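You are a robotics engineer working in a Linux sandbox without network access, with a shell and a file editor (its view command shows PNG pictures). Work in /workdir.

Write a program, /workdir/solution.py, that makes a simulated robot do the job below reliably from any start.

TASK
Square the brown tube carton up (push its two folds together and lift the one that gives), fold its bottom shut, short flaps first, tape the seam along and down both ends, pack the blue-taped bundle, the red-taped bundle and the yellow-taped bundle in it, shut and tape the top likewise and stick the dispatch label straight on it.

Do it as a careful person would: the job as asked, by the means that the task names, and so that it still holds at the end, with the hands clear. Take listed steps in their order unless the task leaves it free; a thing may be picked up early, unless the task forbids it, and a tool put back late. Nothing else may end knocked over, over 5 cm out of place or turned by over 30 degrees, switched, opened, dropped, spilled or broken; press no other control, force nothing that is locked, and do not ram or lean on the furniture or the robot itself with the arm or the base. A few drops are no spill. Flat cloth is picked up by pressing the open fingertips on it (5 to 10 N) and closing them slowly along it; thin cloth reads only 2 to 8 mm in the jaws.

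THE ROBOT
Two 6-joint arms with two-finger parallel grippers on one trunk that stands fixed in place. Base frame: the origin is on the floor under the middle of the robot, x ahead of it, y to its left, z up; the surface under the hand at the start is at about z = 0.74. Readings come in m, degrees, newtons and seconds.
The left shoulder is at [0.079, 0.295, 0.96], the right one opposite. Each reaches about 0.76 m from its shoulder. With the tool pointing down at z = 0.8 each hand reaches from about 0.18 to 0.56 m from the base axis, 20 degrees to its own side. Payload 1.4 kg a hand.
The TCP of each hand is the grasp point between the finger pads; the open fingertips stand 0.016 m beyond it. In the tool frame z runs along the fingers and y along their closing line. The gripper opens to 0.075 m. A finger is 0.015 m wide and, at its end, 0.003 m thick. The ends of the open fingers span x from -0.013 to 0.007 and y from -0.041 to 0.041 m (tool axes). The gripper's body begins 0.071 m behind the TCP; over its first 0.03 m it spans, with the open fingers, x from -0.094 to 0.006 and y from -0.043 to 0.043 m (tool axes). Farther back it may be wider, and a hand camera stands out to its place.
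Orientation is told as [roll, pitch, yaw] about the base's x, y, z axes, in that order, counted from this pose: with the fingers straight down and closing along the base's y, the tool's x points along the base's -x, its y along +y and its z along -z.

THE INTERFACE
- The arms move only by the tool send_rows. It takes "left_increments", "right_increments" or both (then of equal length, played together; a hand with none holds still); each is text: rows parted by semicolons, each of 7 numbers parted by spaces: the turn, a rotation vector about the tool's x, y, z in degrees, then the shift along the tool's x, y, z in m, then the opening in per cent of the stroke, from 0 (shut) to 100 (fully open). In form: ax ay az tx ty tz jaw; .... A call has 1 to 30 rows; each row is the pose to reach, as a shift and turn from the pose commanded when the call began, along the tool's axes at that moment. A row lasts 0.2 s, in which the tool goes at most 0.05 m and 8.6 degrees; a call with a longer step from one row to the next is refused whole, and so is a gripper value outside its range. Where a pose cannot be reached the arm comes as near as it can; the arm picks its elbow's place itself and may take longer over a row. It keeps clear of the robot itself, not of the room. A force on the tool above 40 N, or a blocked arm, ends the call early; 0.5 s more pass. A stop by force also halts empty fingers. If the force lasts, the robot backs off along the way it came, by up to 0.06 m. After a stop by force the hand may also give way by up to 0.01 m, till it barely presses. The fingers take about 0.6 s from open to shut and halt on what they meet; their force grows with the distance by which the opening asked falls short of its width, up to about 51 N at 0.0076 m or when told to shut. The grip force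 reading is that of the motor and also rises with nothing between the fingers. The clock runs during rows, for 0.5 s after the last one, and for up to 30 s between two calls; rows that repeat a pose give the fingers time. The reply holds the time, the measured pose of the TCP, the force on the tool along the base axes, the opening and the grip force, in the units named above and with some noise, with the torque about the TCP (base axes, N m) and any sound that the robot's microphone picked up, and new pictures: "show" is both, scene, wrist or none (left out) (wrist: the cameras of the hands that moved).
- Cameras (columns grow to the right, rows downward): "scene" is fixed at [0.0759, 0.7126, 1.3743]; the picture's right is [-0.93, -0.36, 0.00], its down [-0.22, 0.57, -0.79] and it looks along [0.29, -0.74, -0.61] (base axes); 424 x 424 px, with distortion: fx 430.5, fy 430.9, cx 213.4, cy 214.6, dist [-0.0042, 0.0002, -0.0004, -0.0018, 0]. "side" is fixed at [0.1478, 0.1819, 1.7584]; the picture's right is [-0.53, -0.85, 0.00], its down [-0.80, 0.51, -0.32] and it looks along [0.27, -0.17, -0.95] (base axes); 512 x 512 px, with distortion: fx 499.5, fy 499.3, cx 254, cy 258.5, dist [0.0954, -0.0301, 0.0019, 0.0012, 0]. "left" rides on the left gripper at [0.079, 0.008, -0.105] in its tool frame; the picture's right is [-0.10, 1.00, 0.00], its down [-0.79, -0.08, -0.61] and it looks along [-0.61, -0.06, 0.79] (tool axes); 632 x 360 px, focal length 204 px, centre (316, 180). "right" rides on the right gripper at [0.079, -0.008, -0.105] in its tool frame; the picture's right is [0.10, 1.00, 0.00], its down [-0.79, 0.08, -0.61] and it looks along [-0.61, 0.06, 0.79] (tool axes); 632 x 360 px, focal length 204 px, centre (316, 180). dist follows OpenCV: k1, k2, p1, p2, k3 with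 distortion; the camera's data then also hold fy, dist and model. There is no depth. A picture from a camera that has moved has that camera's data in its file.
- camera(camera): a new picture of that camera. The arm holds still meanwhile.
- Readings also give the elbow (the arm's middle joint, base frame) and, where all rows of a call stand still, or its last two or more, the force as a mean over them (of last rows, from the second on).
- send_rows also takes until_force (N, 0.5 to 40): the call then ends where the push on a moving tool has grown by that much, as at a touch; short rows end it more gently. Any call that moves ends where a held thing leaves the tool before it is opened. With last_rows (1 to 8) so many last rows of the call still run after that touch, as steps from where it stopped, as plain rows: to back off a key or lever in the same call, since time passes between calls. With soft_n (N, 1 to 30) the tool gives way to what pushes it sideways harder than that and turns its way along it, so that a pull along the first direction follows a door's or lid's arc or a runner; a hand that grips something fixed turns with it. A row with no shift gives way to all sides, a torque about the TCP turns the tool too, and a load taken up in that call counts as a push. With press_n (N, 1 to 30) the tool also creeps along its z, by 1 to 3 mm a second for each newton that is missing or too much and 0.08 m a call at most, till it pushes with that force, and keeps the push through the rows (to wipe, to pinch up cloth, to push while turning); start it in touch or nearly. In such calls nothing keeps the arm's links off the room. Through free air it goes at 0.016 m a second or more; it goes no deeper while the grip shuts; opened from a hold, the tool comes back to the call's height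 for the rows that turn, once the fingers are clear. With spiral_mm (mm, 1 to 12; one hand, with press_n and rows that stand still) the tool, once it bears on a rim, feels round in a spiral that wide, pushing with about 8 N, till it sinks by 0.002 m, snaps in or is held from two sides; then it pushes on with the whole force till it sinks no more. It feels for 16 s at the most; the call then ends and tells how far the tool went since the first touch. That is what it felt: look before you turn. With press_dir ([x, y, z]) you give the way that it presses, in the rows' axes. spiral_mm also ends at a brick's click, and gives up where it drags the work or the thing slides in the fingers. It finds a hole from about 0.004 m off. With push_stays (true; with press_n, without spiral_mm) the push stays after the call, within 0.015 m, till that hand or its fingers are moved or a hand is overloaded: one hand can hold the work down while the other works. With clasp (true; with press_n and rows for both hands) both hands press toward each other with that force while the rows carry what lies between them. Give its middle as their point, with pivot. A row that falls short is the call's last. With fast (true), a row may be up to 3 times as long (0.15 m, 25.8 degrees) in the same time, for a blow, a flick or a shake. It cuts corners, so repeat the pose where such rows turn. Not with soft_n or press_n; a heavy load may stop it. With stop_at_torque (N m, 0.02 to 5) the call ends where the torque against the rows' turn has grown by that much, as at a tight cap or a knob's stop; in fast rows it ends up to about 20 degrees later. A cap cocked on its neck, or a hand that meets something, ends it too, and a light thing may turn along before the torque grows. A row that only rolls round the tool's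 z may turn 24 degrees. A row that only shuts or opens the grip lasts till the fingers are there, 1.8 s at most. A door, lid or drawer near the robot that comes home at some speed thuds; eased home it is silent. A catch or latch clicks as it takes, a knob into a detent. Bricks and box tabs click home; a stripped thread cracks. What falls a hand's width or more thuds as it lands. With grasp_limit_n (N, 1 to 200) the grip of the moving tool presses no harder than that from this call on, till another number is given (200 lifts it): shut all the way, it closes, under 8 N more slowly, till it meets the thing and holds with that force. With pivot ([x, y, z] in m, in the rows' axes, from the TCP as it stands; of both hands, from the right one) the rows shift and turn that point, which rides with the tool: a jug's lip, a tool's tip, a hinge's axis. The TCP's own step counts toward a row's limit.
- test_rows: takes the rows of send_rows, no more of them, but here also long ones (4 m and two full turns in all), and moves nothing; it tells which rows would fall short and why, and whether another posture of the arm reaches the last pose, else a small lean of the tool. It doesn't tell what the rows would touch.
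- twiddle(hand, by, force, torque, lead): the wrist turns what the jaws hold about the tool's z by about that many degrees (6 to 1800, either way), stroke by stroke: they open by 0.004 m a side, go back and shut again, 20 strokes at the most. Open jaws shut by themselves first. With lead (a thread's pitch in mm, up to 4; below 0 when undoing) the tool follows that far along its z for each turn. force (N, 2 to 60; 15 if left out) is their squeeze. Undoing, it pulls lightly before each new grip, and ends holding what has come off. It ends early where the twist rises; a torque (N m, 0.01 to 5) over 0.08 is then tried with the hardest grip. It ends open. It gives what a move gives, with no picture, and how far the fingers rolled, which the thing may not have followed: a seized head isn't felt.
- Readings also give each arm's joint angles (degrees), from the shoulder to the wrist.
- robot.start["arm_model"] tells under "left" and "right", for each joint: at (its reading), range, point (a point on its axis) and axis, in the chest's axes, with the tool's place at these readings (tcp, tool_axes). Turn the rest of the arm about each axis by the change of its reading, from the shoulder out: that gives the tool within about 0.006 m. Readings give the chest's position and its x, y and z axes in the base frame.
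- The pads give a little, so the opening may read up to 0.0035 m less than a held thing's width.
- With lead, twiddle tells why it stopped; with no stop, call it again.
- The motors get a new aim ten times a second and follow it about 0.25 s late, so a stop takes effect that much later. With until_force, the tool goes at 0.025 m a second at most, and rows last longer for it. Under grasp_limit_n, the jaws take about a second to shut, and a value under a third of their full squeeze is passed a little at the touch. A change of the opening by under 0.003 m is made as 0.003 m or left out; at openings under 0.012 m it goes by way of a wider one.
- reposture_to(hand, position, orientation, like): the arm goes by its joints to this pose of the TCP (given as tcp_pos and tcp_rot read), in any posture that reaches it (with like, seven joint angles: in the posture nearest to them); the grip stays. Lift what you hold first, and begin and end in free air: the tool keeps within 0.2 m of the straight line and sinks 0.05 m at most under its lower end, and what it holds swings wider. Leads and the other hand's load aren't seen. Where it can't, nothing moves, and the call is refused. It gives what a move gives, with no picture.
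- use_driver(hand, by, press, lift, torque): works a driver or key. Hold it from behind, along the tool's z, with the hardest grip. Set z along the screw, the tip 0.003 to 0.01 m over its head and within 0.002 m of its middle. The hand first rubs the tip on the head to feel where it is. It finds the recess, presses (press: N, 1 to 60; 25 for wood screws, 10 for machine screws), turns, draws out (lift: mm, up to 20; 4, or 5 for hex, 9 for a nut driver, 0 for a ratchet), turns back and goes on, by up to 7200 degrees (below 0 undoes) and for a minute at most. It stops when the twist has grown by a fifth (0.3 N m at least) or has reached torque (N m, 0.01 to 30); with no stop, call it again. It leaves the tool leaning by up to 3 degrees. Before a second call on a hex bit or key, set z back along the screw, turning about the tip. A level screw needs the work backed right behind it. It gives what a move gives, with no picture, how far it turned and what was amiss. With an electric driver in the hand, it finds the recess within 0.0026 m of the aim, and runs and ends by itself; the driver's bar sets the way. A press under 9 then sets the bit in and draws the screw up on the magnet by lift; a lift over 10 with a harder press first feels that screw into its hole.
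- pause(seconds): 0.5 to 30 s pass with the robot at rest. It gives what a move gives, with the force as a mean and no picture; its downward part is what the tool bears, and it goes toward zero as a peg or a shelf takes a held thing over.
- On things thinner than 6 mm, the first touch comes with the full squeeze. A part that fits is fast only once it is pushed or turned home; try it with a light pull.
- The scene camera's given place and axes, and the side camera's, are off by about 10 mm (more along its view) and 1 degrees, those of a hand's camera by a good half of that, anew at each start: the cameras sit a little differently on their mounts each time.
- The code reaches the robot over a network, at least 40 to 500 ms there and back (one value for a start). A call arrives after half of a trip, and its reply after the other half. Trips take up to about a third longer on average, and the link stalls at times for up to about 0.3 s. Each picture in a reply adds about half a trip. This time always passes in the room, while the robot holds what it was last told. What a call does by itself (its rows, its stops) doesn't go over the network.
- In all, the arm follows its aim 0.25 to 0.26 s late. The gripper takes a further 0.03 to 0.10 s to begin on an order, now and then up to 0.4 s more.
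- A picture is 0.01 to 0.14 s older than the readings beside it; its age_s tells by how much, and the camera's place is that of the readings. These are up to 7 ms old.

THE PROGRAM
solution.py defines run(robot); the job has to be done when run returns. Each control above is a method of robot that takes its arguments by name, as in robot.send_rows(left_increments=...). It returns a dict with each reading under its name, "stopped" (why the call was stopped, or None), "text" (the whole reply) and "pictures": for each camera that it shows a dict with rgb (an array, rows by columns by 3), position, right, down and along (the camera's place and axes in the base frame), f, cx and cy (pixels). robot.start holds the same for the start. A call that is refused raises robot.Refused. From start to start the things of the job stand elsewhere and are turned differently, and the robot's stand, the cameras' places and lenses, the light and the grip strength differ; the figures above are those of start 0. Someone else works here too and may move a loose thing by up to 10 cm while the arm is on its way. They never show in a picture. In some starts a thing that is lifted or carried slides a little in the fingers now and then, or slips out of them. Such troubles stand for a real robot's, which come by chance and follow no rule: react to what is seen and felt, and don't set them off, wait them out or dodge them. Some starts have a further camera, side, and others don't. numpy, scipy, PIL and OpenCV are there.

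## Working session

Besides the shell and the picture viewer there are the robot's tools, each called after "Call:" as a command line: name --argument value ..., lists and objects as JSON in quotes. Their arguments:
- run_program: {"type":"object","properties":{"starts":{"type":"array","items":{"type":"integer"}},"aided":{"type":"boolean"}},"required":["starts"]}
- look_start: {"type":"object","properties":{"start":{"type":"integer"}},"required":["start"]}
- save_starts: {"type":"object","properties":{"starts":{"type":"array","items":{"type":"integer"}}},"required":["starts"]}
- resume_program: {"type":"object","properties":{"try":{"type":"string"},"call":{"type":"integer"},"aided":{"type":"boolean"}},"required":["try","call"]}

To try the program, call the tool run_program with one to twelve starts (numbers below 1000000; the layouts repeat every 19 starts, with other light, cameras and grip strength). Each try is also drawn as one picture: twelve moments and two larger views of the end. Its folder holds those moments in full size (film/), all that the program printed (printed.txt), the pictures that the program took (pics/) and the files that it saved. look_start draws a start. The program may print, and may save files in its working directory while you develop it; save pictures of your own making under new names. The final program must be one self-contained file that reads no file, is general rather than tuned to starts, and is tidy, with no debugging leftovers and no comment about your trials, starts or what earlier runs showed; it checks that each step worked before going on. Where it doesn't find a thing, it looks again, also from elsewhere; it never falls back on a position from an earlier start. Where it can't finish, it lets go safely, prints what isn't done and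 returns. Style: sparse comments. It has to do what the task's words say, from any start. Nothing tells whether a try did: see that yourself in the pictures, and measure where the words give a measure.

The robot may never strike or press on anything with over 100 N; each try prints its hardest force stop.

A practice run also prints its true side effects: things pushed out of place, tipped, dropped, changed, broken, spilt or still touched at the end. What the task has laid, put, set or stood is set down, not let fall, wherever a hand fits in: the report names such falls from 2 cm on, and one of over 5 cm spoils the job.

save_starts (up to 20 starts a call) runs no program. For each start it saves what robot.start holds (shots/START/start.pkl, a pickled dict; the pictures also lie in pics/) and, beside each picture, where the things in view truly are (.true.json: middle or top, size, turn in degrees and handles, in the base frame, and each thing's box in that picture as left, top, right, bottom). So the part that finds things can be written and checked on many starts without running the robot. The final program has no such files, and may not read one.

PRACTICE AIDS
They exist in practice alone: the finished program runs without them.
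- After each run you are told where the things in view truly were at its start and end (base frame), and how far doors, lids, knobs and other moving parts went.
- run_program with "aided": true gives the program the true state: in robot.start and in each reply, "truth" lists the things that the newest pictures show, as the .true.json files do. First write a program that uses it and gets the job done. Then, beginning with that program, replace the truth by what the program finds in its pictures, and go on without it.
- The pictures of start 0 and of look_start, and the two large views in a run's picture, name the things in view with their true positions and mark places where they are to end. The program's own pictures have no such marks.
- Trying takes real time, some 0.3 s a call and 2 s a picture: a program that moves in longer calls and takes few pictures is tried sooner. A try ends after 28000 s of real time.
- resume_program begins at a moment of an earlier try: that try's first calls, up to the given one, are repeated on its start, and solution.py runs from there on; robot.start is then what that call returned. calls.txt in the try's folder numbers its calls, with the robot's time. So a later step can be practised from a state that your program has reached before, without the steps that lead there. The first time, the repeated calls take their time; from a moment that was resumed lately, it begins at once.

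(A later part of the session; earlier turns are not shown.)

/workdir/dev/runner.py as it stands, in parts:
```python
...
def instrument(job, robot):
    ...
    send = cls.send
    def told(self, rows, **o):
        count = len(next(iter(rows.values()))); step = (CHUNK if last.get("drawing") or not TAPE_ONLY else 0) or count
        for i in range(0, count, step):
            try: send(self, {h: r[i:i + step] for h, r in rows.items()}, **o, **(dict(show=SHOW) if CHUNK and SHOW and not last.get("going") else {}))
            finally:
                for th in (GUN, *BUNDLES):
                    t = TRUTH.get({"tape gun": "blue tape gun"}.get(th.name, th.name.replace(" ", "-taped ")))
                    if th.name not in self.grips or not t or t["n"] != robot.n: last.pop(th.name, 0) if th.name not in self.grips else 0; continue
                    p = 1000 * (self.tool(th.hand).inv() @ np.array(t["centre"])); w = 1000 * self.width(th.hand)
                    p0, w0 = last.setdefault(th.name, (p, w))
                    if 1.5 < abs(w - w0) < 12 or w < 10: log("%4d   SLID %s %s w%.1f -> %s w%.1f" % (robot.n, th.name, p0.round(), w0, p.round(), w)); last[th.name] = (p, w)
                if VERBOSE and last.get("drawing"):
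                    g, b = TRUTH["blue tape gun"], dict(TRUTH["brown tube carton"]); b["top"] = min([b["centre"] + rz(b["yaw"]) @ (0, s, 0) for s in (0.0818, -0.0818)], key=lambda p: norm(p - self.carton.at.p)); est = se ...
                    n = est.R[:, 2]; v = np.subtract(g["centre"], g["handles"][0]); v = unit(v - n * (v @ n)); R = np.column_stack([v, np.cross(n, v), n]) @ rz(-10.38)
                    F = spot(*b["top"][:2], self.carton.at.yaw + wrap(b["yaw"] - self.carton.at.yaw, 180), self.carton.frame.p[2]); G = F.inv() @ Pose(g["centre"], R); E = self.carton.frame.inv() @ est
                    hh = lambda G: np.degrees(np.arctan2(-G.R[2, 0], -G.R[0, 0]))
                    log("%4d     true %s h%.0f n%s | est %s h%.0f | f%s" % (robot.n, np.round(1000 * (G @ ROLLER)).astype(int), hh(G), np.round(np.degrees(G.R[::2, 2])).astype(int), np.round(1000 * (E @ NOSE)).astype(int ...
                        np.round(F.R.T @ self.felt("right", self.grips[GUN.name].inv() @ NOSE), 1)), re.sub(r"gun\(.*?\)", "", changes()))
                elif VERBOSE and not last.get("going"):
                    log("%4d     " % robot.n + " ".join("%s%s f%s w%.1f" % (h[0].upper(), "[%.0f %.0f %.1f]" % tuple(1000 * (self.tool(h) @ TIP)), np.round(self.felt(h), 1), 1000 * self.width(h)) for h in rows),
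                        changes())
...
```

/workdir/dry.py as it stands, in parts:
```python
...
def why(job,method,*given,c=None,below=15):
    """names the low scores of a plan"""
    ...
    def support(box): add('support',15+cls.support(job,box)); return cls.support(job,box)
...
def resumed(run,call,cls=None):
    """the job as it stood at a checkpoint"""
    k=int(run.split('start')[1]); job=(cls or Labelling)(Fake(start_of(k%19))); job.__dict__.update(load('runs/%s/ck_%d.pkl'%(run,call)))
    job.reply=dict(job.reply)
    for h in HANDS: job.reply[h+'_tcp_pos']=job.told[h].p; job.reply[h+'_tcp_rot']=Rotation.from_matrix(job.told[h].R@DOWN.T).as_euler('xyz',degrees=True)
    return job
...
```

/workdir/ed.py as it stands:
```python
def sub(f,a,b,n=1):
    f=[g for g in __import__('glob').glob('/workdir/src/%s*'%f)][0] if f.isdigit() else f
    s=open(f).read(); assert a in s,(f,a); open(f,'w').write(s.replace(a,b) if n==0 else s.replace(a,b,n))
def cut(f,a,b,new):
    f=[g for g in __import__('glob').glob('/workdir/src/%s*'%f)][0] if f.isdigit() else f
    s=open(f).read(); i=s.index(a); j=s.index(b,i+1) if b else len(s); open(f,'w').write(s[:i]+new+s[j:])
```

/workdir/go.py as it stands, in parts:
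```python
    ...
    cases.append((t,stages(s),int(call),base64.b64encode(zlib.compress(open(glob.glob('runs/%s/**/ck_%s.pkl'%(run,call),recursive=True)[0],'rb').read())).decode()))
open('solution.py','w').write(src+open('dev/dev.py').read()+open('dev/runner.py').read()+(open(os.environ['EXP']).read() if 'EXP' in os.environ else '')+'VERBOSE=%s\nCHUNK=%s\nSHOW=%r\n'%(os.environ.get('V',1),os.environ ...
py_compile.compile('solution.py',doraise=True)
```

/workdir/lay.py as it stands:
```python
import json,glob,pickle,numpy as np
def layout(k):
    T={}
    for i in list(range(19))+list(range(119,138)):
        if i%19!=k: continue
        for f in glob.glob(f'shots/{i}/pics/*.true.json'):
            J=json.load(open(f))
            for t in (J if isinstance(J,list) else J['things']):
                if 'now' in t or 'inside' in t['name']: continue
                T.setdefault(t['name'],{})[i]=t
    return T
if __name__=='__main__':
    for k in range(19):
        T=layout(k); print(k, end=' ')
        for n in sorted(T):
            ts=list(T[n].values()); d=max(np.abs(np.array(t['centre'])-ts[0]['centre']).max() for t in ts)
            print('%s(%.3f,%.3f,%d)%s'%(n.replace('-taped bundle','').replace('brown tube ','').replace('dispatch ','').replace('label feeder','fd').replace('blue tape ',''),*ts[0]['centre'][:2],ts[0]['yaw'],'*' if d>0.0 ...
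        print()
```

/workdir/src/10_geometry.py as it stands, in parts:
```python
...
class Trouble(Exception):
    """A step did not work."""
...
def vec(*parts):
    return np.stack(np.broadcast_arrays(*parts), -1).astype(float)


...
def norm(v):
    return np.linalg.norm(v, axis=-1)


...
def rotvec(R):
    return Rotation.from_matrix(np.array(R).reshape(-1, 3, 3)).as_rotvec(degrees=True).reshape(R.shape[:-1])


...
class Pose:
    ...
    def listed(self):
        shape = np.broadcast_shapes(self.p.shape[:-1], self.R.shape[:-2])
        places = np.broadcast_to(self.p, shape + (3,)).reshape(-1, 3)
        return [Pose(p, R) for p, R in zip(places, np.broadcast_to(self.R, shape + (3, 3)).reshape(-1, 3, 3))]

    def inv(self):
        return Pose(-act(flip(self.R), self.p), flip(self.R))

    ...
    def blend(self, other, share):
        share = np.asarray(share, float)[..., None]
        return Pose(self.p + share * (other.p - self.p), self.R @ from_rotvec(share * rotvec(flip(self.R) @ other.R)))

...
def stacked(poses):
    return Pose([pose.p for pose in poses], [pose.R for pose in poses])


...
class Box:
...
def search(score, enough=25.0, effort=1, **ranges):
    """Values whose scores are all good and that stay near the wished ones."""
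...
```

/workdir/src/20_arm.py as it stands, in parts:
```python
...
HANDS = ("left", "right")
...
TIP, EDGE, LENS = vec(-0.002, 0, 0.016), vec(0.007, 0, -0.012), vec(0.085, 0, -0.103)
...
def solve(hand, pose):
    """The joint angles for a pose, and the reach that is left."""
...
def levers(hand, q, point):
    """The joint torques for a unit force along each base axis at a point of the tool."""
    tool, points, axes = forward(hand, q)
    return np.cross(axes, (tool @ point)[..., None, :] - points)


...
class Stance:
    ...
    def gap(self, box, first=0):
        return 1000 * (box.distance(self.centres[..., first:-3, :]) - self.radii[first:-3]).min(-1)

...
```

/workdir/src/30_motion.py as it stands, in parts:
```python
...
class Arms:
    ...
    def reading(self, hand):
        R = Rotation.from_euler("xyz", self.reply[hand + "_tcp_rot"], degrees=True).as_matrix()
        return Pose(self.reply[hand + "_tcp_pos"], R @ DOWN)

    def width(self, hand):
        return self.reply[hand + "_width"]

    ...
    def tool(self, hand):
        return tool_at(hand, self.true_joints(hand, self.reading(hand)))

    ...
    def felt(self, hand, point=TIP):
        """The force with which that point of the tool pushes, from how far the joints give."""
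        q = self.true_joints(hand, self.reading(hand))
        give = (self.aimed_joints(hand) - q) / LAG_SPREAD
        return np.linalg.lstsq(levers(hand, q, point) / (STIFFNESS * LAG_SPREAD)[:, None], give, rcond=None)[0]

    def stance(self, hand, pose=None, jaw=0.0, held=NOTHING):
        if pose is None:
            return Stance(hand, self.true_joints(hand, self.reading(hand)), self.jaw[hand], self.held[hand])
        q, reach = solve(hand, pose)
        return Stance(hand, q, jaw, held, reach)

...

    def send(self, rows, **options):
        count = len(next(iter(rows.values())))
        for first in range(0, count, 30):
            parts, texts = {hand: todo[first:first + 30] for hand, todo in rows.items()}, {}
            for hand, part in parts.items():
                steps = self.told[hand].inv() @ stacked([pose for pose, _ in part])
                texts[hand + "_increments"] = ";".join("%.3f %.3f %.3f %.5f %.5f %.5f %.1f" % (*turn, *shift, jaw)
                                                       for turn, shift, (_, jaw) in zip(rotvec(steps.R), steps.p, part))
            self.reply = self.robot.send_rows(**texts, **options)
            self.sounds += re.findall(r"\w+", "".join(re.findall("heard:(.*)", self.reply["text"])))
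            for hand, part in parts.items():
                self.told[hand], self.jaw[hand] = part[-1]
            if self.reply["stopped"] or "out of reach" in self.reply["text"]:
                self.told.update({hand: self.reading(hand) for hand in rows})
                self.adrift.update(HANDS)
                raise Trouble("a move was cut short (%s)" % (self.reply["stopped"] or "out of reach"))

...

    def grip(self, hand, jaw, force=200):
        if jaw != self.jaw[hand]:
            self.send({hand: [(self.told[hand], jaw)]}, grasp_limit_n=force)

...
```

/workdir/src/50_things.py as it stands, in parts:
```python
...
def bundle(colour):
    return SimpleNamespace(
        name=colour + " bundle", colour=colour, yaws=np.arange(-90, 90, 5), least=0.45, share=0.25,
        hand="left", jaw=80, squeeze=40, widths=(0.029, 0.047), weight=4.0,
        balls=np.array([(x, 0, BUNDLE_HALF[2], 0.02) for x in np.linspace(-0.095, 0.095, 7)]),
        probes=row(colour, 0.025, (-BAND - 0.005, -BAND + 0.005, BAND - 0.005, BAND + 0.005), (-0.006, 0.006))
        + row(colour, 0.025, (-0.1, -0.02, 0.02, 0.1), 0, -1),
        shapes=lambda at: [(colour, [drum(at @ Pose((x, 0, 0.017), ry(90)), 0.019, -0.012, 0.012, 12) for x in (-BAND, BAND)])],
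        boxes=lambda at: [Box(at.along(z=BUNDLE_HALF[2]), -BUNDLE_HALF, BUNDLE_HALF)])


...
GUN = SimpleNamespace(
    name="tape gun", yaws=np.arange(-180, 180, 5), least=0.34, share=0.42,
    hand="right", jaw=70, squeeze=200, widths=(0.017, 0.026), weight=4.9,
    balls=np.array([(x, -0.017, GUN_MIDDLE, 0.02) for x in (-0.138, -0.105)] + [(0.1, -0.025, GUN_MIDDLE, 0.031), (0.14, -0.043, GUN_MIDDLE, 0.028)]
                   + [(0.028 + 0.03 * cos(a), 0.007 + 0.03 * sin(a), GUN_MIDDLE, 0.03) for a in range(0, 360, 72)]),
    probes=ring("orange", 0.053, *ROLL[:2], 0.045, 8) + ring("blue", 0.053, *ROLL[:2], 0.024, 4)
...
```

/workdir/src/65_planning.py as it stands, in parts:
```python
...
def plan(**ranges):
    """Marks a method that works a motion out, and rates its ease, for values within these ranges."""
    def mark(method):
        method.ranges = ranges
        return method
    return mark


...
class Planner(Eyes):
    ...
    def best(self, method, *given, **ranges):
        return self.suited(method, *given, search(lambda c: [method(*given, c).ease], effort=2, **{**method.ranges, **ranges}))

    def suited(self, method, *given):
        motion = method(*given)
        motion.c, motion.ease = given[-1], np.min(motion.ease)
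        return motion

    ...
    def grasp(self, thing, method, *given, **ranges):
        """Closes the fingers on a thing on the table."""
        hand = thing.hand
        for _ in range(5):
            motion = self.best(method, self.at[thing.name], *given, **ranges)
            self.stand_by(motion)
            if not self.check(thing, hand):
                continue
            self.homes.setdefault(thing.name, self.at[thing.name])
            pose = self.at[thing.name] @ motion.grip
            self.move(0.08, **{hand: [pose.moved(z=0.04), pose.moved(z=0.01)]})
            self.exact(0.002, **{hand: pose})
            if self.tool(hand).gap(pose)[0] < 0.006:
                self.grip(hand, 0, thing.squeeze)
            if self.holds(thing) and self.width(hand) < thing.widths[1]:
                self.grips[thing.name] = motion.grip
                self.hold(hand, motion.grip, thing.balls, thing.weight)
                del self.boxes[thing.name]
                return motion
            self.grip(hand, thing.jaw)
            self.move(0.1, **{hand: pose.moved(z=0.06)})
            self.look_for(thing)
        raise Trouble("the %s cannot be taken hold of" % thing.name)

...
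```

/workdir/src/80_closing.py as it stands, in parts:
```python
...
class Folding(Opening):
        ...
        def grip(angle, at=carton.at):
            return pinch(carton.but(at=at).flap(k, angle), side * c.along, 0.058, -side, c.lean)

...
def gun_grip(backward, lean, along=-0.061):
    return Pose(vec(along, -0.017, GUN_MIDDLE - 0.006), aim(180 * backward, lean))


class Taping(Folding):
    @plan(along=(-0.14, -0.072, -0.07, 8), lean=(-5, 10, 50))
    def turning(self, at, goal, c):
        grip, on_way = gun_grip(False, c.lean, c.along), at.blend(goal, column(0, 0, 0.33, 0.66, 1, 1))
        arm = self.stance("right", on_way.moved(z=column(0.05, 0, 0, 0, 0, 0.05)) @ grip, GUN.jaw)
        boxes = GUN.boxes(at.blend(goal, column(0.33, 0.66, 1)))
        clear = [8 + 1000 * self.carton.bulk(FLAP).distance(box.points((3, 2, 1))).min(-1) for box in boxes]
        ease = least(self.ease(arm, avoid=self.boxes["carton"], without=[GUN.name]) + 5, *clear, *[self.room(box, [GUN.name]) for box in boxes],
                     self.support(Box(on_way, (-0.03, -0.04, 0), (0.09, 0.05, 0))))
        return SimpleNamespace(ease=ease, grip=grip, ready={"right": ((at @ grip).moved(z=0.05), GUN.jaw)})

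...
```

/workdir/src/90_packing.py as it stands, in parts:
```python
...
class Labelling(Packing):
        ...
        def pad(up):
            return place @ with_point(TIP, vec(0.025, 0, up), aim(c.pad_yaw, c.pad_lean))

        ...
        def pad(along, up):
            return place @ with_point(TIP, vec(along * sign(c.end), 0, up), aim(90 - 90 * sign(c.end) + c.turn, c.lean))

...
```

View /workdir/runs/131_start13/film.png

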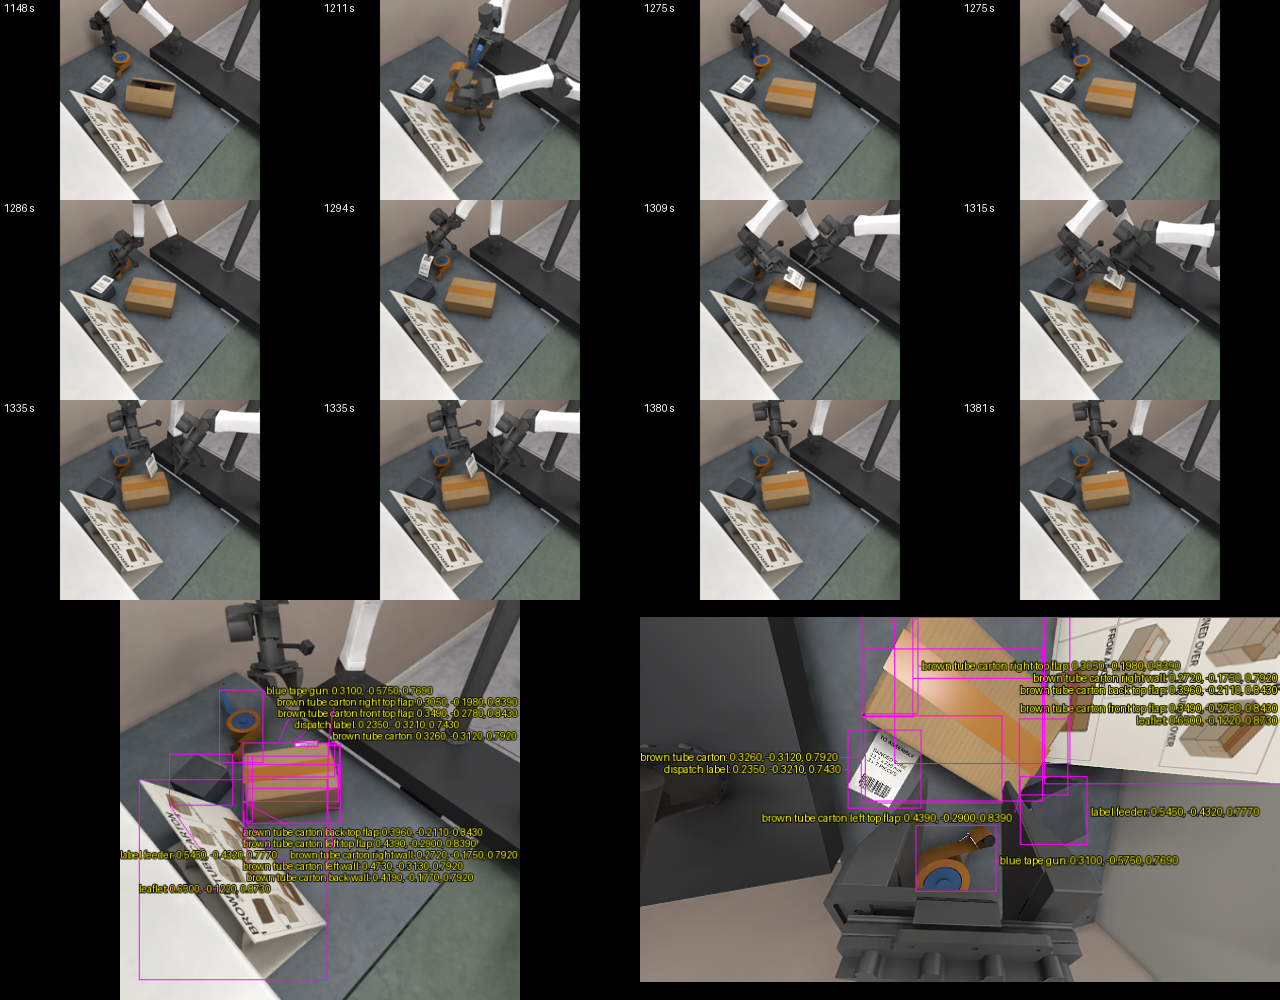

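```bash
cd /workdir; python3 - <<'EOF'
from ed import *
sub('dev/runner.py','''"%s%s f%s w%.1f" % (h[0].upper(), "[%.0f %.0f %.1f]" % tuple(1000 * (self.tool(h) @ TIP)), np.round(self.felt(h), 1), 1000 * self.width(h))''','''"%s%s f%s r%.0f w%.1f" % (h[0].upper(), "[%.0f %.0f %.1f]" % tuple(1000 * (self.tool(h) @ TIP)), np.round(self.felt(h), 1), norm(self.reply[h + "_force"]), 1000 * self.width(h))''')
EOF
cat > t5.py <<'EOF'
from dry import *
import dry; dry.PARAMS=1
job=resumed('131_start13',703); m=job.best(job.labelling,job.carton,'right'); print(why(job,job.labelling,job.carton,'right'))
for up in (0.11,0):
    q,r=solve('left',m.pad(up)); print(q.round(),r,m.pad(up).p)
    J=levers('left',q,vec(0,0,0)); print(np.linalg.svd(J)[1])
job=resumed('131_start13',717); print(job.told['left'].p,solve('left',job.told['left']))
EOF
./py t5.py; CHUNK=0 V=1 python3 go.py 'job.lay_label("right",job.best(job.labelling,job.carton,"right"))' 131_start13 703
```

```text
labelling 13 [swing=-26 lean=58 camera=0.907 end=-0.955 along=0.00892 pad_yaw=180 pad_lean=35.3] 1:R.8-tape2@1=14
[-61.  38.  61.  46.   4.  -5.] 0.03921320037280668 [ 0.323 -0.166  0.969]
[0.651 0.562 0.256]
[-61.  41.  81.  23.   4.  -5.] 0.0820844234798484 [ 0.323 -0.166  0.859]
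[0.697 0.562 0.237]
[ 0.3   -0.158  0.833] (array([-62.522,  42.926,  81.742,  25.702,   3.81 , -11.841]), np.float64(0.084159658295057))
```

Call:
resume_program --try "131_start13" --call 703 --aided true

```text
start 13: the program ran to its end; ended at 1337 s after 18 calls; force stops 0; side effects: none; picture: runs/132_start13/film.png
truly, at the start (base frame, m): brown tube carton middle [0.278, -0.198, 0.742], turned -98.0 degrees; blue-taped bundle middle [0.354, 0.005, 0.758], turned -93.0 degrees; brown tube carton inside top [0.234, -0.192, 0.823], turned -98.0 degrees; red-taped bundle middle [0.38, 0.065, 0.758], turned -90.0 degrees; yellow-taped bundle middle [0.433, 0.158, 0.758], turned -77.0 degrees; dispatch label middle [0.52, -0.439, 0.815], turned -74.0 degrees; brown tube carton back top flap middle [0.345, -0.37, 0.751], turned to 0.0 degrees (shut 90.0, open 0.0); brown tube carton back wall middle [0.255, -0.356, 0.751], turned to 178.0 degrees (shut 90.0, open 0.0); brown tube carton front top flap middle [0.368, -0.211, 0.742], turned to 0.0 degrees (shut 90.0, open 0.0); brown tube carton left top flap middle [0.37, -0.171, 0.748], turned to 0.0 degrees (shut 90.0, open 0.0); brown tube carton left wall middle [0.283, -0.158, 0.748], turned to 2.0 degrees (shut 90.0, open 0.0); brown tube carton back bottom flap middle [0.164, -0.343, 0.751], turned to 0.0 degrees (shut 90.0, open 0.0); brown tube carton front bottom flap middle [0.187, -0.185, 0.742], turned to 0.0 degrees (shut 90.0, open 0.0); brown tube carton left bottom flap middle [0.197, -0.146, 0.748], turned to 0.0 degrees (shut 90.0, open 0.0); label feeder middle [0.545, -0.432, 0.777], turned -74.0 degrees; blue tape gun middle [0.343, -0.598, 0.769], turned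 5.0 degrees
truly, at the end (base frame, m): brown tube carton middle [0.31, -0.233, 0.792], turned 124.0 degrees; dispatch label middle [0.338, -0.209, 0.846], turned 38.0 degrees; brown tube carton front top flap middle [0.343, -0.21, 0.843], turned to 90.2 degrees (shut 90.0, open 0.0); brown tube carton left top flap middle [0.423, -0.254, 0.839], turned to 89.9 degrees (shut 90.0, open 0.0); blue tape gun middle [0.31, -0.575, 0.769], turned 68.0 degrees; brown tube carton left wall middle [0.446, -0.288, 0.792], turned to 90.0 degrees (shut 90.0, open 0.0); brown tube carton back top flap middle [0.412, -0.164, 0.843], turned to 90.2 degrees (shut 90.0, open 0.0); brown tube carton right top flap middle [0.332, -0.12, 0.839], turned to 89.9 degrees (shut 90.0, open 0.0); label feeder middle [0.545, -0.432, 0.777], turned -74.0 degrees; brown tube carton back wall middle [0.445, -0.141, 0.792], turned to 90.0 degrees (shut 90.0, open 0.0); brown tube carton right wall middle [0.309, -0.086, 0.792], turned to 90.0 degrees (shut 90.0, open 0.0)
truly, parts that move: brown tube carton back top flap turns from 90 (shut) to 0 (open) degrees: 0 at the start, 0 to 90.3 on the way, 90.2 at the end; brown tube carton back wall turns from 90 (shut) to 0 (open) degrees: 178 at the start, 90 to 178 on the way, 90 at the end; brown tube carton front top flap turns from 90 (shut) to 0 (open) degrees: 0 at the start, 0 to 90.2 on the way, 90.2 at the end; brown tube carton left top flap turns from 90 (shut) to 0 (open) degrees: 0 at the start, 0 to 90 on the way, 89.9 at the end; brown tube carton left wall turns from 90 (shut) to 0 (open) degrees: 2 at the start, 2 to 90 on the way, 90 at the end; brown tube carton back bottom flap turns from 90 (shut) to 0 (open) degrees: 0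 at the start, 0 to 0 on the way, 0 at the end; brown tube carton front bottom flap turns from 90 (shut) to 0 (open) degrees: 0 at the start, 0 to 0 on the way, 0 at the end; brown tube carton left bottom flap turns from 90 (shut) to 0 (open) degrees: 0 at the start, 0 to 0 on the way, 0 at the end
```

```bash
cd /workdir; ./rg 132_start13 692 900 250 | head -30
```

```text
 703 == job.lay_label("right",job.best(job.labelling,job.carton,"right"))
 703 plan labelling 13 [swing=-26 lean=58 camera=0.907 end=-0.955 along=0.00892 pad_yaw=180 pad_lean=35.3] 0.3s
 703 LAY_LABEL right namespace(ease=np.fl t=1294
 705 L[274 401 986.0] f[-0.2 0.2 -0.1] r2 w22.1 gun(310 -575 769 68) car(310 -233 792 124) bt90 ft90 lt90 rt90 lab(337 -202 905 27) fee(545 -432 777 -74)
 709 label_in_hand (0.002 -0.003 -3.6) true(0.337 -0.202 0.905 27.0)
 714 inspect True C(0.377 -0.181 125.6) c90 f[90 91 90 91] share [0.69] n 393 true(0.310 -0.233 0.792 124.0)
 715 R[368 -235 862.7] f[0.9 0.6 -2.7] r5 w0.3 lw90 lab(339 -202 861 31)
 716 L[326 -177 853.0] f[1.3 -2.3 -8.9] r8 w22.1 
 717 R[372 -238 855.7] f[0. 0.5 -1.5] r4 w15.1 lab(338 -208 851 38)
 718 R[400 -270 868.4] f[-0.1 -0.5 0.3] r2 w15.1 lab(338 -209 845 38)
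 719 L[329 -175 937.5] f[-0.2 0.3 0.6] r3 w22.1 
 721 END t=1337 cpu=1
```

```bash
cd /workdir; grep -h -B3 -A1 "stopped in\|blocked" runs/123_start*/log.txt | grep -E "stopped in|TROUBLE" | sed 's/send_rows> stopped in//; s/(the readings.*//; s/a move was.*//' | cut -c1-110 | paste - - | cut -c1-170 | head -40; grep -h "stopped\|heard" runs/131_start13/calls.txt | head -3 | cut -c1-300; ls runs/131_start13/pics | tail -22 | tr '\n' ' '
```

```text
   <244  row 7 (right hand): the held thing left the tool; the commanded pose is now the measured one	 244  TROUBLE in move: 
   <1221 send_rows> the right forearm leant on something, up to 19 N | stopped in row 14 (right hand): the arm	1221  TROUBLE in move: 
   <1224 send_rows> the right forearm leant on something, up to 14 N | stopped in row 3 (right hand): the arm 	1224  TROUBLE in move: 
   <1227 send_rows> the right forearm leant on something, up to 11 N | stopped in row 3 (right hand): the arm 	1227  TROUBLE in move: 
   <1231 send_rows> the right forearm leant on something, up to 29 N | stopped in row 4 (right hand): the arm 	1231  TROUBLE in move: 
   <1234 send_rows> the right forearm leant on something, up to 12 N | stopped in row 3 (right hand): the arm 	1234  TROUBLE in move: 
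   <1237 send_rows> the right forearm leant on something, up to 10 N | stopped in row 5 (right hand): the arm 	1237  TROUBLE in move: 
   <1239 send_rows> the right forearm leant on something, up to 20 N | stopped in row 4 (right hand): the arm 	1239  TROUBLE in move: 
   <310  row 7 (right hand): the held thing left the tool; the commanded pose is now the measured one	 310  TROUBLE in move: 
   <82  row 12 (left hand): the held thing left the tool; the commanded pose is now the measured one	  82  TROUBLE in move: 
   <364  row 2 (left hand): the arm was blocked (hand on something outside); the commanded pose is now the mea	 364  TROUBLE in move: 
   <415  row 2 (left hand): the arm was blocked (hand on something outside); the commanded pose is now the mea	 415  TROUBLE in move: 
   <832  row 1 (left hand): the force on the tool passed its limit at 40 N 	 832  TROUBLE in move: 
   <633  row 21 (left hand): the arm was blocked (hand on something outside); the commanded pose is now the me	 633  TROUBLE in move: 
771_left.json 771_left.png 772_right.json 772_right.png 773_scene.json 773_scene.png 774_side.json 774_side.png 783_left.json 783_left.png 785_right.json 785_right.png 786_scene.json 786_scene.png 787_side.json 787_side.png 801_right.json 801_right.png 802_scene.json 802_scene.png 803_side.json 803_side.png 
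```

```bash
cd /workdir; cat > e1.py <<'EOF'
from ed import *
cut('30','    def send(self, rows, **options):','    def grip(self, hand, jaw','''    def send(self, rows, again=True, **options):
        count = len(next(iter(rows.values())))
        for first in range(0, count, 30):
            parts, texts = {hand: todo[first:first + 30] for hand, todo in rows.items()}, {}
            for hand, part in parts.items():
                steps = self.told[hand].inv() @ stacked([pose for pose, _ in part])
                texts[hand + "_increments"] = ";".join("%.3f %.3f %.3f %.5f %.5f %.5f %.1f" % (*turn, *shift, jaw)
                                                       for turn, shift, (_, jaw) in zip(rotvec(steps.R), steps.p, part))
            self.reply = self.robot.send_rows(**texts, **options)
            self.sounds += re.findall(r"\\w+", "".join(re.findall("heard:(.*)", self.reply["text"])))
            for hand, part in parts.items():
                self.told[hand], self.jaw[hand] = part[-1]
            if self.reply["stopped"] or "out of reach" in self.reply["text"]:
                self.told.update({hand: self.reading(hand) for hand in rows})
                self.adrift.update(HANDS)
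                jolt = re.search(r"row (\\d+) \\((\\w+) hand\\): the force", self.reply["stopped"] or "")
                if again and jolt and jolt[2] not in rows:
                    return self.carry_on({hand: todo[first + int(jolt[1]) - 1:] for hand, todo in rows.items()}, **options)
                raise Trouble("a move was cut short (%s)" % (self.reply["stopped"] or "out of reach"))

    def carry_on(self, rows, **options):
        """A jolt on the hand that holds something down relaxes both arms; they take their orders up again."""
        orders = {hand: [rows[hand][0][0] if hand in rows else self.told[hand]] for hand in HANDS}
        self.told = {hand: self.reading(hand) for hand in HANDS}
        self.send(self.rows(orders, 0.06, 20), False)
        self.send(rows, False, **options)

    def rows(self, orders, speed, turn, jaw=None):
        paths, rows = {hand: [self.told[hand], *path] for hand, path in orders.items()}, {hand: [] for hand in orders}
        for k in range(1, max(map(len, paths.values()))):
            legs = {hand: (path[min(k, len(path)) - 1], path[min(k, len(path) - 1)]) for hand, path in paths.items()}
            far, turned = np.max([a.gap(b) for a, b in legs.values()], 0)
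            count = max(1, math.ceil(5 * max(far / speed, turned / turn)))
            for hand, (a, b) in legs.items():
                opening = (jaw or {}).get(hand, self.jaw[hand])
                rows[hand] += [(pose, opening) for pose in a.blend(b, np.arange(1, count + 1) / count).listed()]
        return rows

    def move(self, speed=0.1, turn=30.0, jaw=None, **paths):
        """The hands pass their poses in step."""
        self.send(self.rows({hand: self.orders(hand, path if isinstance(path, list) else [path]) for hand, path in paths.items()}, speed, turn, jaw))

''')
sub('dev/runner.py',"def told(self, rows, **o):","def told(self, rows, again=True, **o):")
sub('dev/runner.py',"for h, r in rows.items()}, **o,","for h, r in rows.items()}, again, **o,")
EOF
python3 e1.py; V=1 python3 go.py 'stick;finish' 128_start13 692 'FROM5' 129_start2 385
```

```text
(no output)
```

Call:
resume_program --try "128_start13" --call 692 --aided true

```text
start 13: the program ran to its end; ended at 1894 s after 481 calls; force stops 0; side effects: none; picture: runs/133_start13/film.png
truly, at the start (base frame, m): brown tube carton middle [0.278, -0.198, 0.742], turned -98.0 degrees; blue-taped bundle middle [0.354, 0.005, 0.758], turned -93.0 degrees; brown tube carton inside top [0.234, -0.192, 0.823], turned -98.0 degrees; red-taped bundle middle [0.38, 0.065, 0.758], turned -90.0 degrees; yellow-taped bundle middle [0.433, 0.158, 0.758], turned -77.0 degrees; dispatch label middle [0.52, -0.439, 0.815], turned -74.0 degrees; brown tube carton back top flap middle [0.345, -0.37, 0.751], turned to 0.0 degrees (shut 90.0, open 0.0); brown tube carton back wall middle [0.255, -0.356, 0.751], turned to 178.0 degrees (shut 90.0, open 0.0); brown tube carton front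 top flap middle [0.368, -0.211, 0.742], turned to 0.0 degrees (shut 90.0, open 0.0); brown tube carton left top flap middle [0.37, -0.171, 0.748], turned to 0.0 degrees (shut 90.0, open 0.0); brown tube carton left wall middle [0.283, -0.158, 0.748], turned to 2.0 degrees (shut 90.0, open 0.0); brown tube carton back bottom flap middle [0.164, -0.343, 0.751], turned to 0.0 degrees (shut 90.0, open 0.0); brown tube carton front bottom flap middle [0.187, -0.185, 0.742], turned to 0.0 degrees (shut 90.0, open 0.0); brown tube carton left bottom flap middle [0.197, -0.146, 0.748], turned to 0.0 degrees (shut 90.0, open 0.0); label feeder middle [0.545, -0.432, 0.777], turned -74.0 degrees; blue tape gun middle [0.343, -0.598, 0.769], turned 5.0 degrees
truly, at the end (base frame, m): brown tube carton middle [0.306, -0.231, 0.792], turned 123.0 degrees; dispatch label middle [0.342, -0.203, 0.845], turned 31.0 degrees; blue tape gun middle [0.31, -0.574, 0.769], turned 68.0 degrees; label feeder middle [0.545, -0.432, 0.777], turned -74.0 degrees; brown tube carton left top flap middle [0.42, -0.254, 0.839], turned to 89.8 degrees (shut 90.0, open 0.0); brown tube carton left wall middle [0.442, -0.288, 0.792], turned to 90.0 degrees (shut 90.0, open 0.0); brown tube carton front top flap middle [0.34, -0.208, 0.843], turned to 90.1 degrees (shut 90.0, open 0.0); brown tube carton back top flap middle [0.409, -0.163, 0.843], turned to 90.1 degrees (shut 90.0, open 0.0); brown tube carton right top flap middle [0.33, -0.118, 0.839], turned to 89.9 degrees (shut 90.0, open 0.0); brown tube carton back wall middle [0.443, -0.141, 0.792], turned to 90.0 degrees (shut 90.0, open 0.0)
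truly, parts that move: brown tube carton back top flap turns from 90 (shut) to 0 (open) degrees: 0 at the start, 0 to 90.3 on the way, 90.1 at the end; brown tube carton back wall turns from 90 (shut) to 0 (open) degrees: 178 at the start, 90 to 178 on the way, 90 at the end; brown tube carton front top flap turns from 90 (shut) to 0 (open) degrees: 0 at the start, 0 to 90.2 on the way, 90.1 at the end; brown tube carton left top flap turns from 90 (shut) to 0 (open) degrees: 0 at the start, 0 to 90 on the way, 89.8 at the end; brown tube carton left wall turns from 90 (shut) to 0 (open) degrees: 2 at the start, 2 to 90 on the way, 90 at the end; brown tube carton back bottom flap turns from 90 (shut) to 0 (open) degrees: 0 at the start, 0 to 0 on the way, 0 at the end; brown tube carton front bottom flap turns from 90 (shut) to 0 (open) degrees: 0 at the start, 0 to 90 on the way, 90 at the end; brown tube carton left bottom flap turns from 90 (shut) to 0 (open) degrees: 0 at the start, 0 to 0 on the way, 0 at the end
TROUBLE finish the tape gun cannot be taken hold of
```

```bash
cd /workdir; ./rg 133_start13 714 900 180 plan | head -50
```

```text
 715 inspect True C(0.378 -0.181 125.5) c90 f[90 91 90 91] share [0.69] n 388 true(0.310 -0.233 0.792 124.0)
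 716 R[367 -238 863.7] f[0.7 0.9 -3.4] r8 w0.3 lw90 lab(341 -200 861 30)
 717 L[327 -178 852.1] f[1.1 -1.8 -8.3] r9 w21.8 
 718 R[372 -240 858.8] f[-0.2 0.6 -1.9] r3 w15.1 lab(345 -204 852 32)
 719 R[406 -272 865.1] f[-0.3 -0.8 0.6] r2 w15.1 lab(345 -205 846 32)
 720 L[329 -175 934.8] f[-0.9 1.6 2.5] r2 w22.1 
 722 WIPE (0.343 -0.197 125.5) t=1335
 723 R[274 -403 986.0] f[-0.1 -0.1 -0.] r1 w19.2 
 725 L[273 403 985.1] f[-0.2 -0.1 0.9] r2 w0.0 
 727 L[407 -101 847.0] f[-0.3 0.1 -5.4] r7 w0.0 
 728 L[407 -100 845.0] f[-0.2 0. -10.1] r11 w0.0 
 729 R[370 -237 849.5] f[-0.1 -0. 0.2] r1 w19.2 
 730 R[313 -157 863.2] f[-0.4 0.3 1.6] r2 w19.2 
 731 R[371 -238 850.9] f[0.1 0.5 -1.8] r2 w52.3 
 732 R[313 -155 862.6] f[-0.4 0.1 1.7] r4 w52.3 car(306 -231 792 123) lab(342 -203 845 31)
 733 R[368 -236 895.4] f[-0.3 0.3 1.1] r1 w52.3 L[402 -101 897.1] f[0.1 0.5 0.1] r10 w0.0 
 738 label_shows (array([-0.004, 0.001, -3.103]), np.float64(1.0)) true(0.342 -0.203 0.845 31.0)
 738 == finish
 738 FINISH t=1368
 738 TURN_GUN (0.356 -0.598 5.7) t=1368
 742 check tape gun True (0.319 -0.574 69.7) true(0.310 -0.575 0.769 68.0)
 743 R[309 -645 755.4] f[-0. -0. 0.1] r2 w52.3 
 744 R[310 -644 753.2] f[0.1 -1.4 -3.] r8 w52.3 
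 745 R[311 -646 753.9] f[0.1 -1.4 -3.4] r2 w52.3 
 746 R[312 -648 753.6] f[-0. -0.7 -2.8] r4 w52.3 
 747 R[312 -645 806.4] f[0.2 0.2 0.7] r5 w52.3 
 755 check tape gun True (0.320 -0.574 69.3) true(0.310 -0.575 0.769 68.0)
 756 R[308 -647 756.2] f[-0. 0.1 0.] r4 w52.3 
 757 R[309 -645 753.1] f[0.3 -1.3 -3.1] r5 w52.3 
 758 R[309 -646 752.4] f[0.5 -1.2 -3.2] r4 w52.3 
 759 R[309 -646 752.5] f[0.5 -1.2 -3.5] r3 w52.3 
 760 R[312 -643 806.7] f[0.1 0.4 0.9] r2 w52.3 
 768 check tape gun True (0.319 -0.574 69.3) true(0.310 -0.575 0.769 68.0)
 769 R[310 -646 756.8] f[-0. -0.5 -1.5] r5 w52.3 
 770 R[311 -645 753.7] f[0.3 -1.8 -4.6] r5 w52.3 
 771 R[310 -646 754.1] f[0.3 -1.9 -4.8] r3 w52.3 
 772 R[311 -645 753.6] f[0.3 -1.7 -4.6] r4 w52.3 
 773 R[309 -644 806.2] f[0.1 1. 2.3] r2 w52.3 
 781 check tape gun True (0.319 -0.574 69.4) true(0.310 -0.575 0.769 68.0)
 782 R[310 -646 755.9] f[-0. -0.4 -1.3] r1 w52.3 
 783 R[311 -645 753.6] f[0.3 -1.6 -4.3] r4 w52.3 
 784 R[311 -647 753.6] f[0.2 -1.6 -4.3] r4 w52.3 
 785 R[312 -647 753.8] f[0.2 -1.5 -4.] r3 w52.3 
 786 R[311 -645 807.1] f[0. 0.5 1.2] r3 w52.3 
 794 check tape gun True (0.320 -0.574 69.3) true(0.310 -0.575 0.769 68.0)
 795 R[311 -645 757.2] f[-0.1 -0.2 -1.2] r5 w52.3 
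 796 R[311 -645 753.4] f[0.3 -1.7 -4.7] r10 w52.3 
 797 R[310 -647 753.5] f[0.4 -1.6 -4.9] r5 w52.3 
 798 R[311 -646 753.4] f[0.5 -1.6 -4.7] r6 w52.3 
 799 R[310 -645 806.8] f[0.3 0.3 0.7] r3 w52.3 
```

```bash
cd /workdir; grep "plan turning" runs/133_start13/log.txt | head -2;  cat > t5.py <<'EOF'
from dry import *
job=resumed('133_start13',738); at=job.at[GUN.name]
roll=Box(at,(-0.02,-0.043,0),(0.09,0.064,0.056))
for along in (-0.07,-0.08,-0.09,-0.1):
    print(along,[int(job.stance('right',at@gun_grip(False,l,along),70).gap(roll)) for l in (-5,0,10,20,30)],[int(job.suited(job.turning,at,job.homes[GUN.name],SimpleNamespace(along=along,lean=l)).ease) for l in (-5,0,10,20,30)])
EOF
./py t5.py
```

```text
 738   plan turning 21 [along=-0.07 lean=-5] 0.1s
 738   plan turning 21 [along=-0.07 lean=-5] 0.1s
-0.07 [-6, -1, 8, 19, 29] [20, 15, 3, -10, -26]
-0.08 [0, 5, 15, 26, 37] [16, 11, 0, -13, -29]
-0.09 [5, 12, 24, 35, 46] [13, 8, -3, -16, -32]
-0.1 [5, 12, 27, 42, 55] [9, 4, -6, -20, -35]
```

```bash
cd /workdir; cat > e1.py <<'EOF'
from ed import *
sub('80','''@plan(along=(-0.14, -0.072, -0.07, 8), lean=(-5, 10, 50))''','''@plan(along=(-0.14, -0.075, -0.07, 8), lean=(-10, 10, 50))''')
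sub('80','''                     self.support(Box(on_way, (-0.03, -0.04, 0), (0.09, 0.05, 0))))
        return SimpleNamespace(ease=ease, grip=grip,''','''                     self.support(Box(on_way, (-0.03, -0.04, 0), (0.09, 0.05, 0))),
                     2 * self.stance("right", at @ grip, GUN.jaw).gap(Box(at, (-0.02, -0.043, 0), (0.09, 0.064, 0.056))) - 6)
        return SimpleNamespace(ease=ease, grip=grip,''')
sub('50','hand="left", jaw=80, squeeze=40,','hand="left", jaw=80, squeeze=40, leeway=0.006,')
sub('50','hand="right", jaw=70, squeeze=200,','hand="right", jaw=70, squeeze=200, leeway=0.009,')
sub('65','gap(pose)[0] < 0.006:','gap(pose)[0] < thing.leeway:')
EOF
python3 e1.py; V=0 python3 go.py 'finish' 133_start13 738 'FROM5' 129_start2 385
```

```text
(no output)
```

Call:
resume_program --try "129_start2" --call 385 --aided true

```text
start 2: the program ran to its end; ended at 1374 s after 373 calls; force stops 0; side effects: none; picture: runs/134_start2/film.png
truly, at the start (base frame, m): brown tube carton middle [0.389, -0.238, 0.742], turned -90.0 degrees; blue-taped bundle middle [0.552, -0.115, 0.758], turned 7.0 degrees; brown tube carton inside top [0.344, -0.237, 0.823], turned -90.0 degrees; red-taped bundle middle [0.377, 0.029, 0.758], turned -84.0 degrees; yellow-taped bundle middle [0.332, 0.158, 0.758], turned -116.0 degrees; dispatch label middle [0.56, -0.427, 0.815], turned -106.0 degrees; brown tube carton back bottom flap middle [0.297, -0.397, 0.751], turned to 0.0 degrees (shut 90.0, open 0.0); brown tube carton back wall middle [0.388, -0.397, 0.751], turned to 178.0 degrees (shut 90.0, open 0.0); brown tube carton front bottom flap middle [0.298, -0.237, 0.742], turned to 0.0 degrees (shut 90.0, open 0.0); brown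 tube carton left bottom flap middle [0.302, -0.197, 0.748], turned to 0.0 degrees (shut 90.0, open 0.0); brown tube carton left wall middle [0.389, -0.197, 0.748], turned to 2.0 degrees (shut 90.0, open 0.0); brown tube carton back top flap middle [0.479, -0.398, 0.751], turned to 0.0 degrees (shut 90.0, open 0.0); brown tube carton front top flap middle [0.48, -0.238, 0.742], turned to 0.0 degrees (shut 90.0, open 0.0); brown tube carton left top flap middle [0.477, -0.198, 0.748], turned to 0.0 degrees (shut 90.0, open 0.0); blue tape gun middle [0.393, -0.598, 0.769], turned 5.0 degrees; label feeder middle [0.585, -0.434, 0.777], turned -106.0 degrees
truly, at the end (base frame, m): brown tube carton middle [0.401, -0.163, 0.792], turned 149.0 degrees; dispatch label middle [0.425, -0.131, 0.845], turned -120.0 degrees; blue tape gun middle [0.393, -0.597, 0.769], turned 6.0 degrees; brown tube carton front top flap middle [0.422, -0.128, 0.843], turned to 90.1 degrees (shut 90.0, open 0.0); label feeder middle [0.585, -0.434, 0.777], turned -106.0 degrees; brown tube carton left top flap middle [0.513, -0.134, 0.839], turned to 89.8 degrees (shut 90.0, open 0.0); brown tube carton right top flap middle [0.373, -0.051, 0.839], turned to 89.8 degrees (shut 90.0, open 0.0); brown tube carton back top flap middle [0.464, -0.057, 0.843], turned to 90.1 degrees (shut 90.0, open 0.0); brown tube carton left wall middle [0.548, -0.155, 0.792], turned to 89.9 degrees (shut 90.0, open 0.0); brown tube carton right wall middle [0.338, -0.03, 0.792], turned to 89.9 degrees (shut 90.0, open 0.0)
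truly, parts that move: brown tube carton back bottom flap turns from 90 (shut) to 0 (open) degrees: 0 at the start, 0 to 90.3 on the way, 90 at the end; brown tube carton back wall turns from 90 (shut) to 0 (open) degrees: 178 at the start, 90.1 to 178 on the way, 90.1 at the end; brown tube carton front bottom flap turns from 90 (shut) to 0 (open) degrees: 0 at the start, 0 to 90.3 on the way, 90 at the end; brown tube carton left bottom flap turns from 90 (shut) to 0 (open) degrees: 0 at the start, 0 to 90 on the way, 89.7 at the end; brown tube carton left wall turns from 90 (shut) to 0 (open) degrees: 2 at the start, 2 to 89.9 on the way, 89.9 at the end; brown tube carton back top flap turns from 90 (shut) to 0 (open) degrees: 0 at the start, -15.8 to 90.3 on the way, 90.1 at the end; brown tube carton front top flap turns from 90 (shut) to 0 (open) degrees: 0 at the start, -5.7 to 90.3 on the way, 90.1 at the end; brown tube carton left top flap turns from 90 (shut) to 0 (open) degrees: 0 at the start, -5.8 to 102.3 on the way, 89.8 at the end
```

```bash
cd /workdir; cat sm.py; ./rg 134_start2 385 1500 150 "plan\|heard\|taped False" | grep -v "inspect True\|check .* True" | head -70
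```

```text
"""sm.py BATCH: one paragraph per run"""
import sys,glob,re,os
for d in sorted(glob.glob('runs/%s*'%sys.argv[1]),key=lambda d:(len(d),d)):
    if not os.path.exists(d+'/log.txt'): continue
    out=[]
    for l in open(d+'/log.txt'):
        l=l.rstrip(); m=re.match(r' *(\d+) +([A-Z_]{3,}) ?(.*)',l)
        if m and m[2] not in ('TROUBLE','END','SLID'): out.append(m[2].lower()[:6]+('@'+m[1] if m[2] in('TAPE','STICK','CRACK','STAND','SHIFT','TOPPLE','FOLD','SLIDE','SQUARE') else ''))
        elif m: out.append('[%s %s %s]'%(m[1],m[2][0],re.sub(r'^in | +(?= )','',m[3])[:70]))
        elif re.match(r' *<\d+ ',l):
            t=re.sub(r'heard: ((rip|snap)(, )?)+$','',l.split('> ',1)[1])
            if t.strip(): out.append('<%s %s>'%(l.split()[0][1:],t[:70]))
        elif 'tape_shows False' in l or 'shows_inside False' in l: out.append('!'+l.split()[1])
    s=' '.join(x for x in out if x not in('survey','open_u','free_h','fold_n','drag')); s=re.sub(r'\b(\w+)( \1\b)+',lambda m:'%s*%d'%(m[1],len(m[0].split())),s)
    print(d.split('start')[-1]+':',s[:int(os.environ.get('W',900))],'|',open(d+'/printed.txt').read().strip()[-200:])
 385 == turn_over
 385 spot (0.402 -0.133 178.8) 48 7.9s
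 385 SLIDE (0.402 -0.133 178.8) t=687
 399 TOPPLE t=716
 415 == job.stand_up(job.packing)
 415 spot (0.394 0.017 88.0) 12 12.1s
 415 STAND right (0.394 0.017 88.0) t=742
 431 == pack
 431 PUT_IN blue bundle 0 t=783
 442 grip blue bundle [-1.8 -0.4 -1.9 0.1 -2.3 -0.1] share 0.76 n 70 est [0.389 0.506 0.786] true(0.399 0.496 0.786 69.0) tilt 1
 447 grip blue bundle [0. 0.1 -1.4 0. -0.7 -0.] share 0.73 n 68 est [0.395 -0.005 1.002] true(0.388 -0.014 1.001 -3.0) tilt 19
 451 SLID blue bundle [-17. -6. 8.] w38.4 -> [-9. -4. 9.] w46.4
 453 shows_inside True 
 453 PUT_IN red bundle 1 t=822
 464 grip red bundle [-1.1 -0.7 -1.7 0.1 -1.5 -0.2] share 0.81 n 75 est [0.404 0.587 0.786] true(0.416 0.576 0.786 -112.0) tilt 0
 469 grip red bundle [0.3 -0.8 0.3 0.1 0.7 -0.2] share 0.79 n 72 est [0.395 -0.002 1.002] true(0.386 -0.011 1.001 177.0) tilt 19
 473 SLID red bundle [-19. -6. 9.] w38.1 -> [-11. 2. 10.] w46.1
 475 shows_inside True 
 475 PUT_IN yellow bundle 2 t=859
 486 grip yellow bundle [2.5 -0.2 -2. 0.1 -0.1 0.1] share 0.85 n 86 est [0.417 0.676 0.787] true(0.431 0.665 0.789 69.0) tilt 1
 492 grip yellow bundle [-0.2 -0.2 -1.8 0.1 -0.8 0.] share 0.75 n 75 est [0.392 -0.004 1.004] true(0.385 -0.012 1.005 177.0) tilt 21
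 496 SLID yellow bundle [17. 5. 6.] w38.4 -> [-8. -2. 7.] w46.4
 498 shows_inside True 
 498 == close
 498 SPREAD 3 right t=904
 514 CREASE 2 t=927
 526 CREASE 0 t=949
 538 TRAP t=972
 558 ROLL_IN 1 right t=1009
 575 spot (0.451 -0.082 152.3) 18 7.0s
 575 HAUL 3 left (0.451 -0.082 152.3) t=1036
 600 FLATTEN t=1079
 614 TAPE t=1102
 625 grip tape gun [0.7 -0.3 -3. -0.1 1.8 0.1] share 0.52 n 97 est [0.34 -0.573 0.801] true(0.322 -0.579 0.796 37.0) tilt 1
 625 LAY_TAPE t=1126
 634 grip tape gun [1.1 -0. -1.1 -0.8 -1.1 -0.] share 0.71 n 130 est [0.618 -0.176 1.] true(0.608 -0.179 1.004 -21.0) tilt 92
 635 sight_gun -0.005754560757379523 
 661 inspect False C(0.455 -0.077 150.6) c90 f[90 90 90 90] share [0.45, 0.54] n 255 true(0.404 -0.164 0.792 150.0)
 693 taped True 
 693 taped True 
 693 == stick
 693 STICK t=1252
 693 TAKE_LABEL right namespace(ease=np.fl t=1252
 706 label_shows None true(0.503 -0.412 0.910 -105.0)
 706 LAY_LABEL right namespace(ease=np.fl t=1274
 712 label_in_hand (-0.000 0.001 -0.6) true(0.434 -0.130 0.905 -119.0)
 724 WIPE (0.433 -0.119 -29.4) t=1315
 740 label_shows (array([0.006, -0.006, 0.379]), np.float64(0.98)) true(0.425 -0.131 0.845 -120.0)
 740 == finish
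 740 FINISH t=1351
 740 TURN_GUN (0.411 -0.594 5.6) t=1351
 758 END t=1374 cpu=57
```

```bash
cd /workdir; V=1 python3 go.py ALL; cp -r src old/src_135
```

```text
(no output)
```

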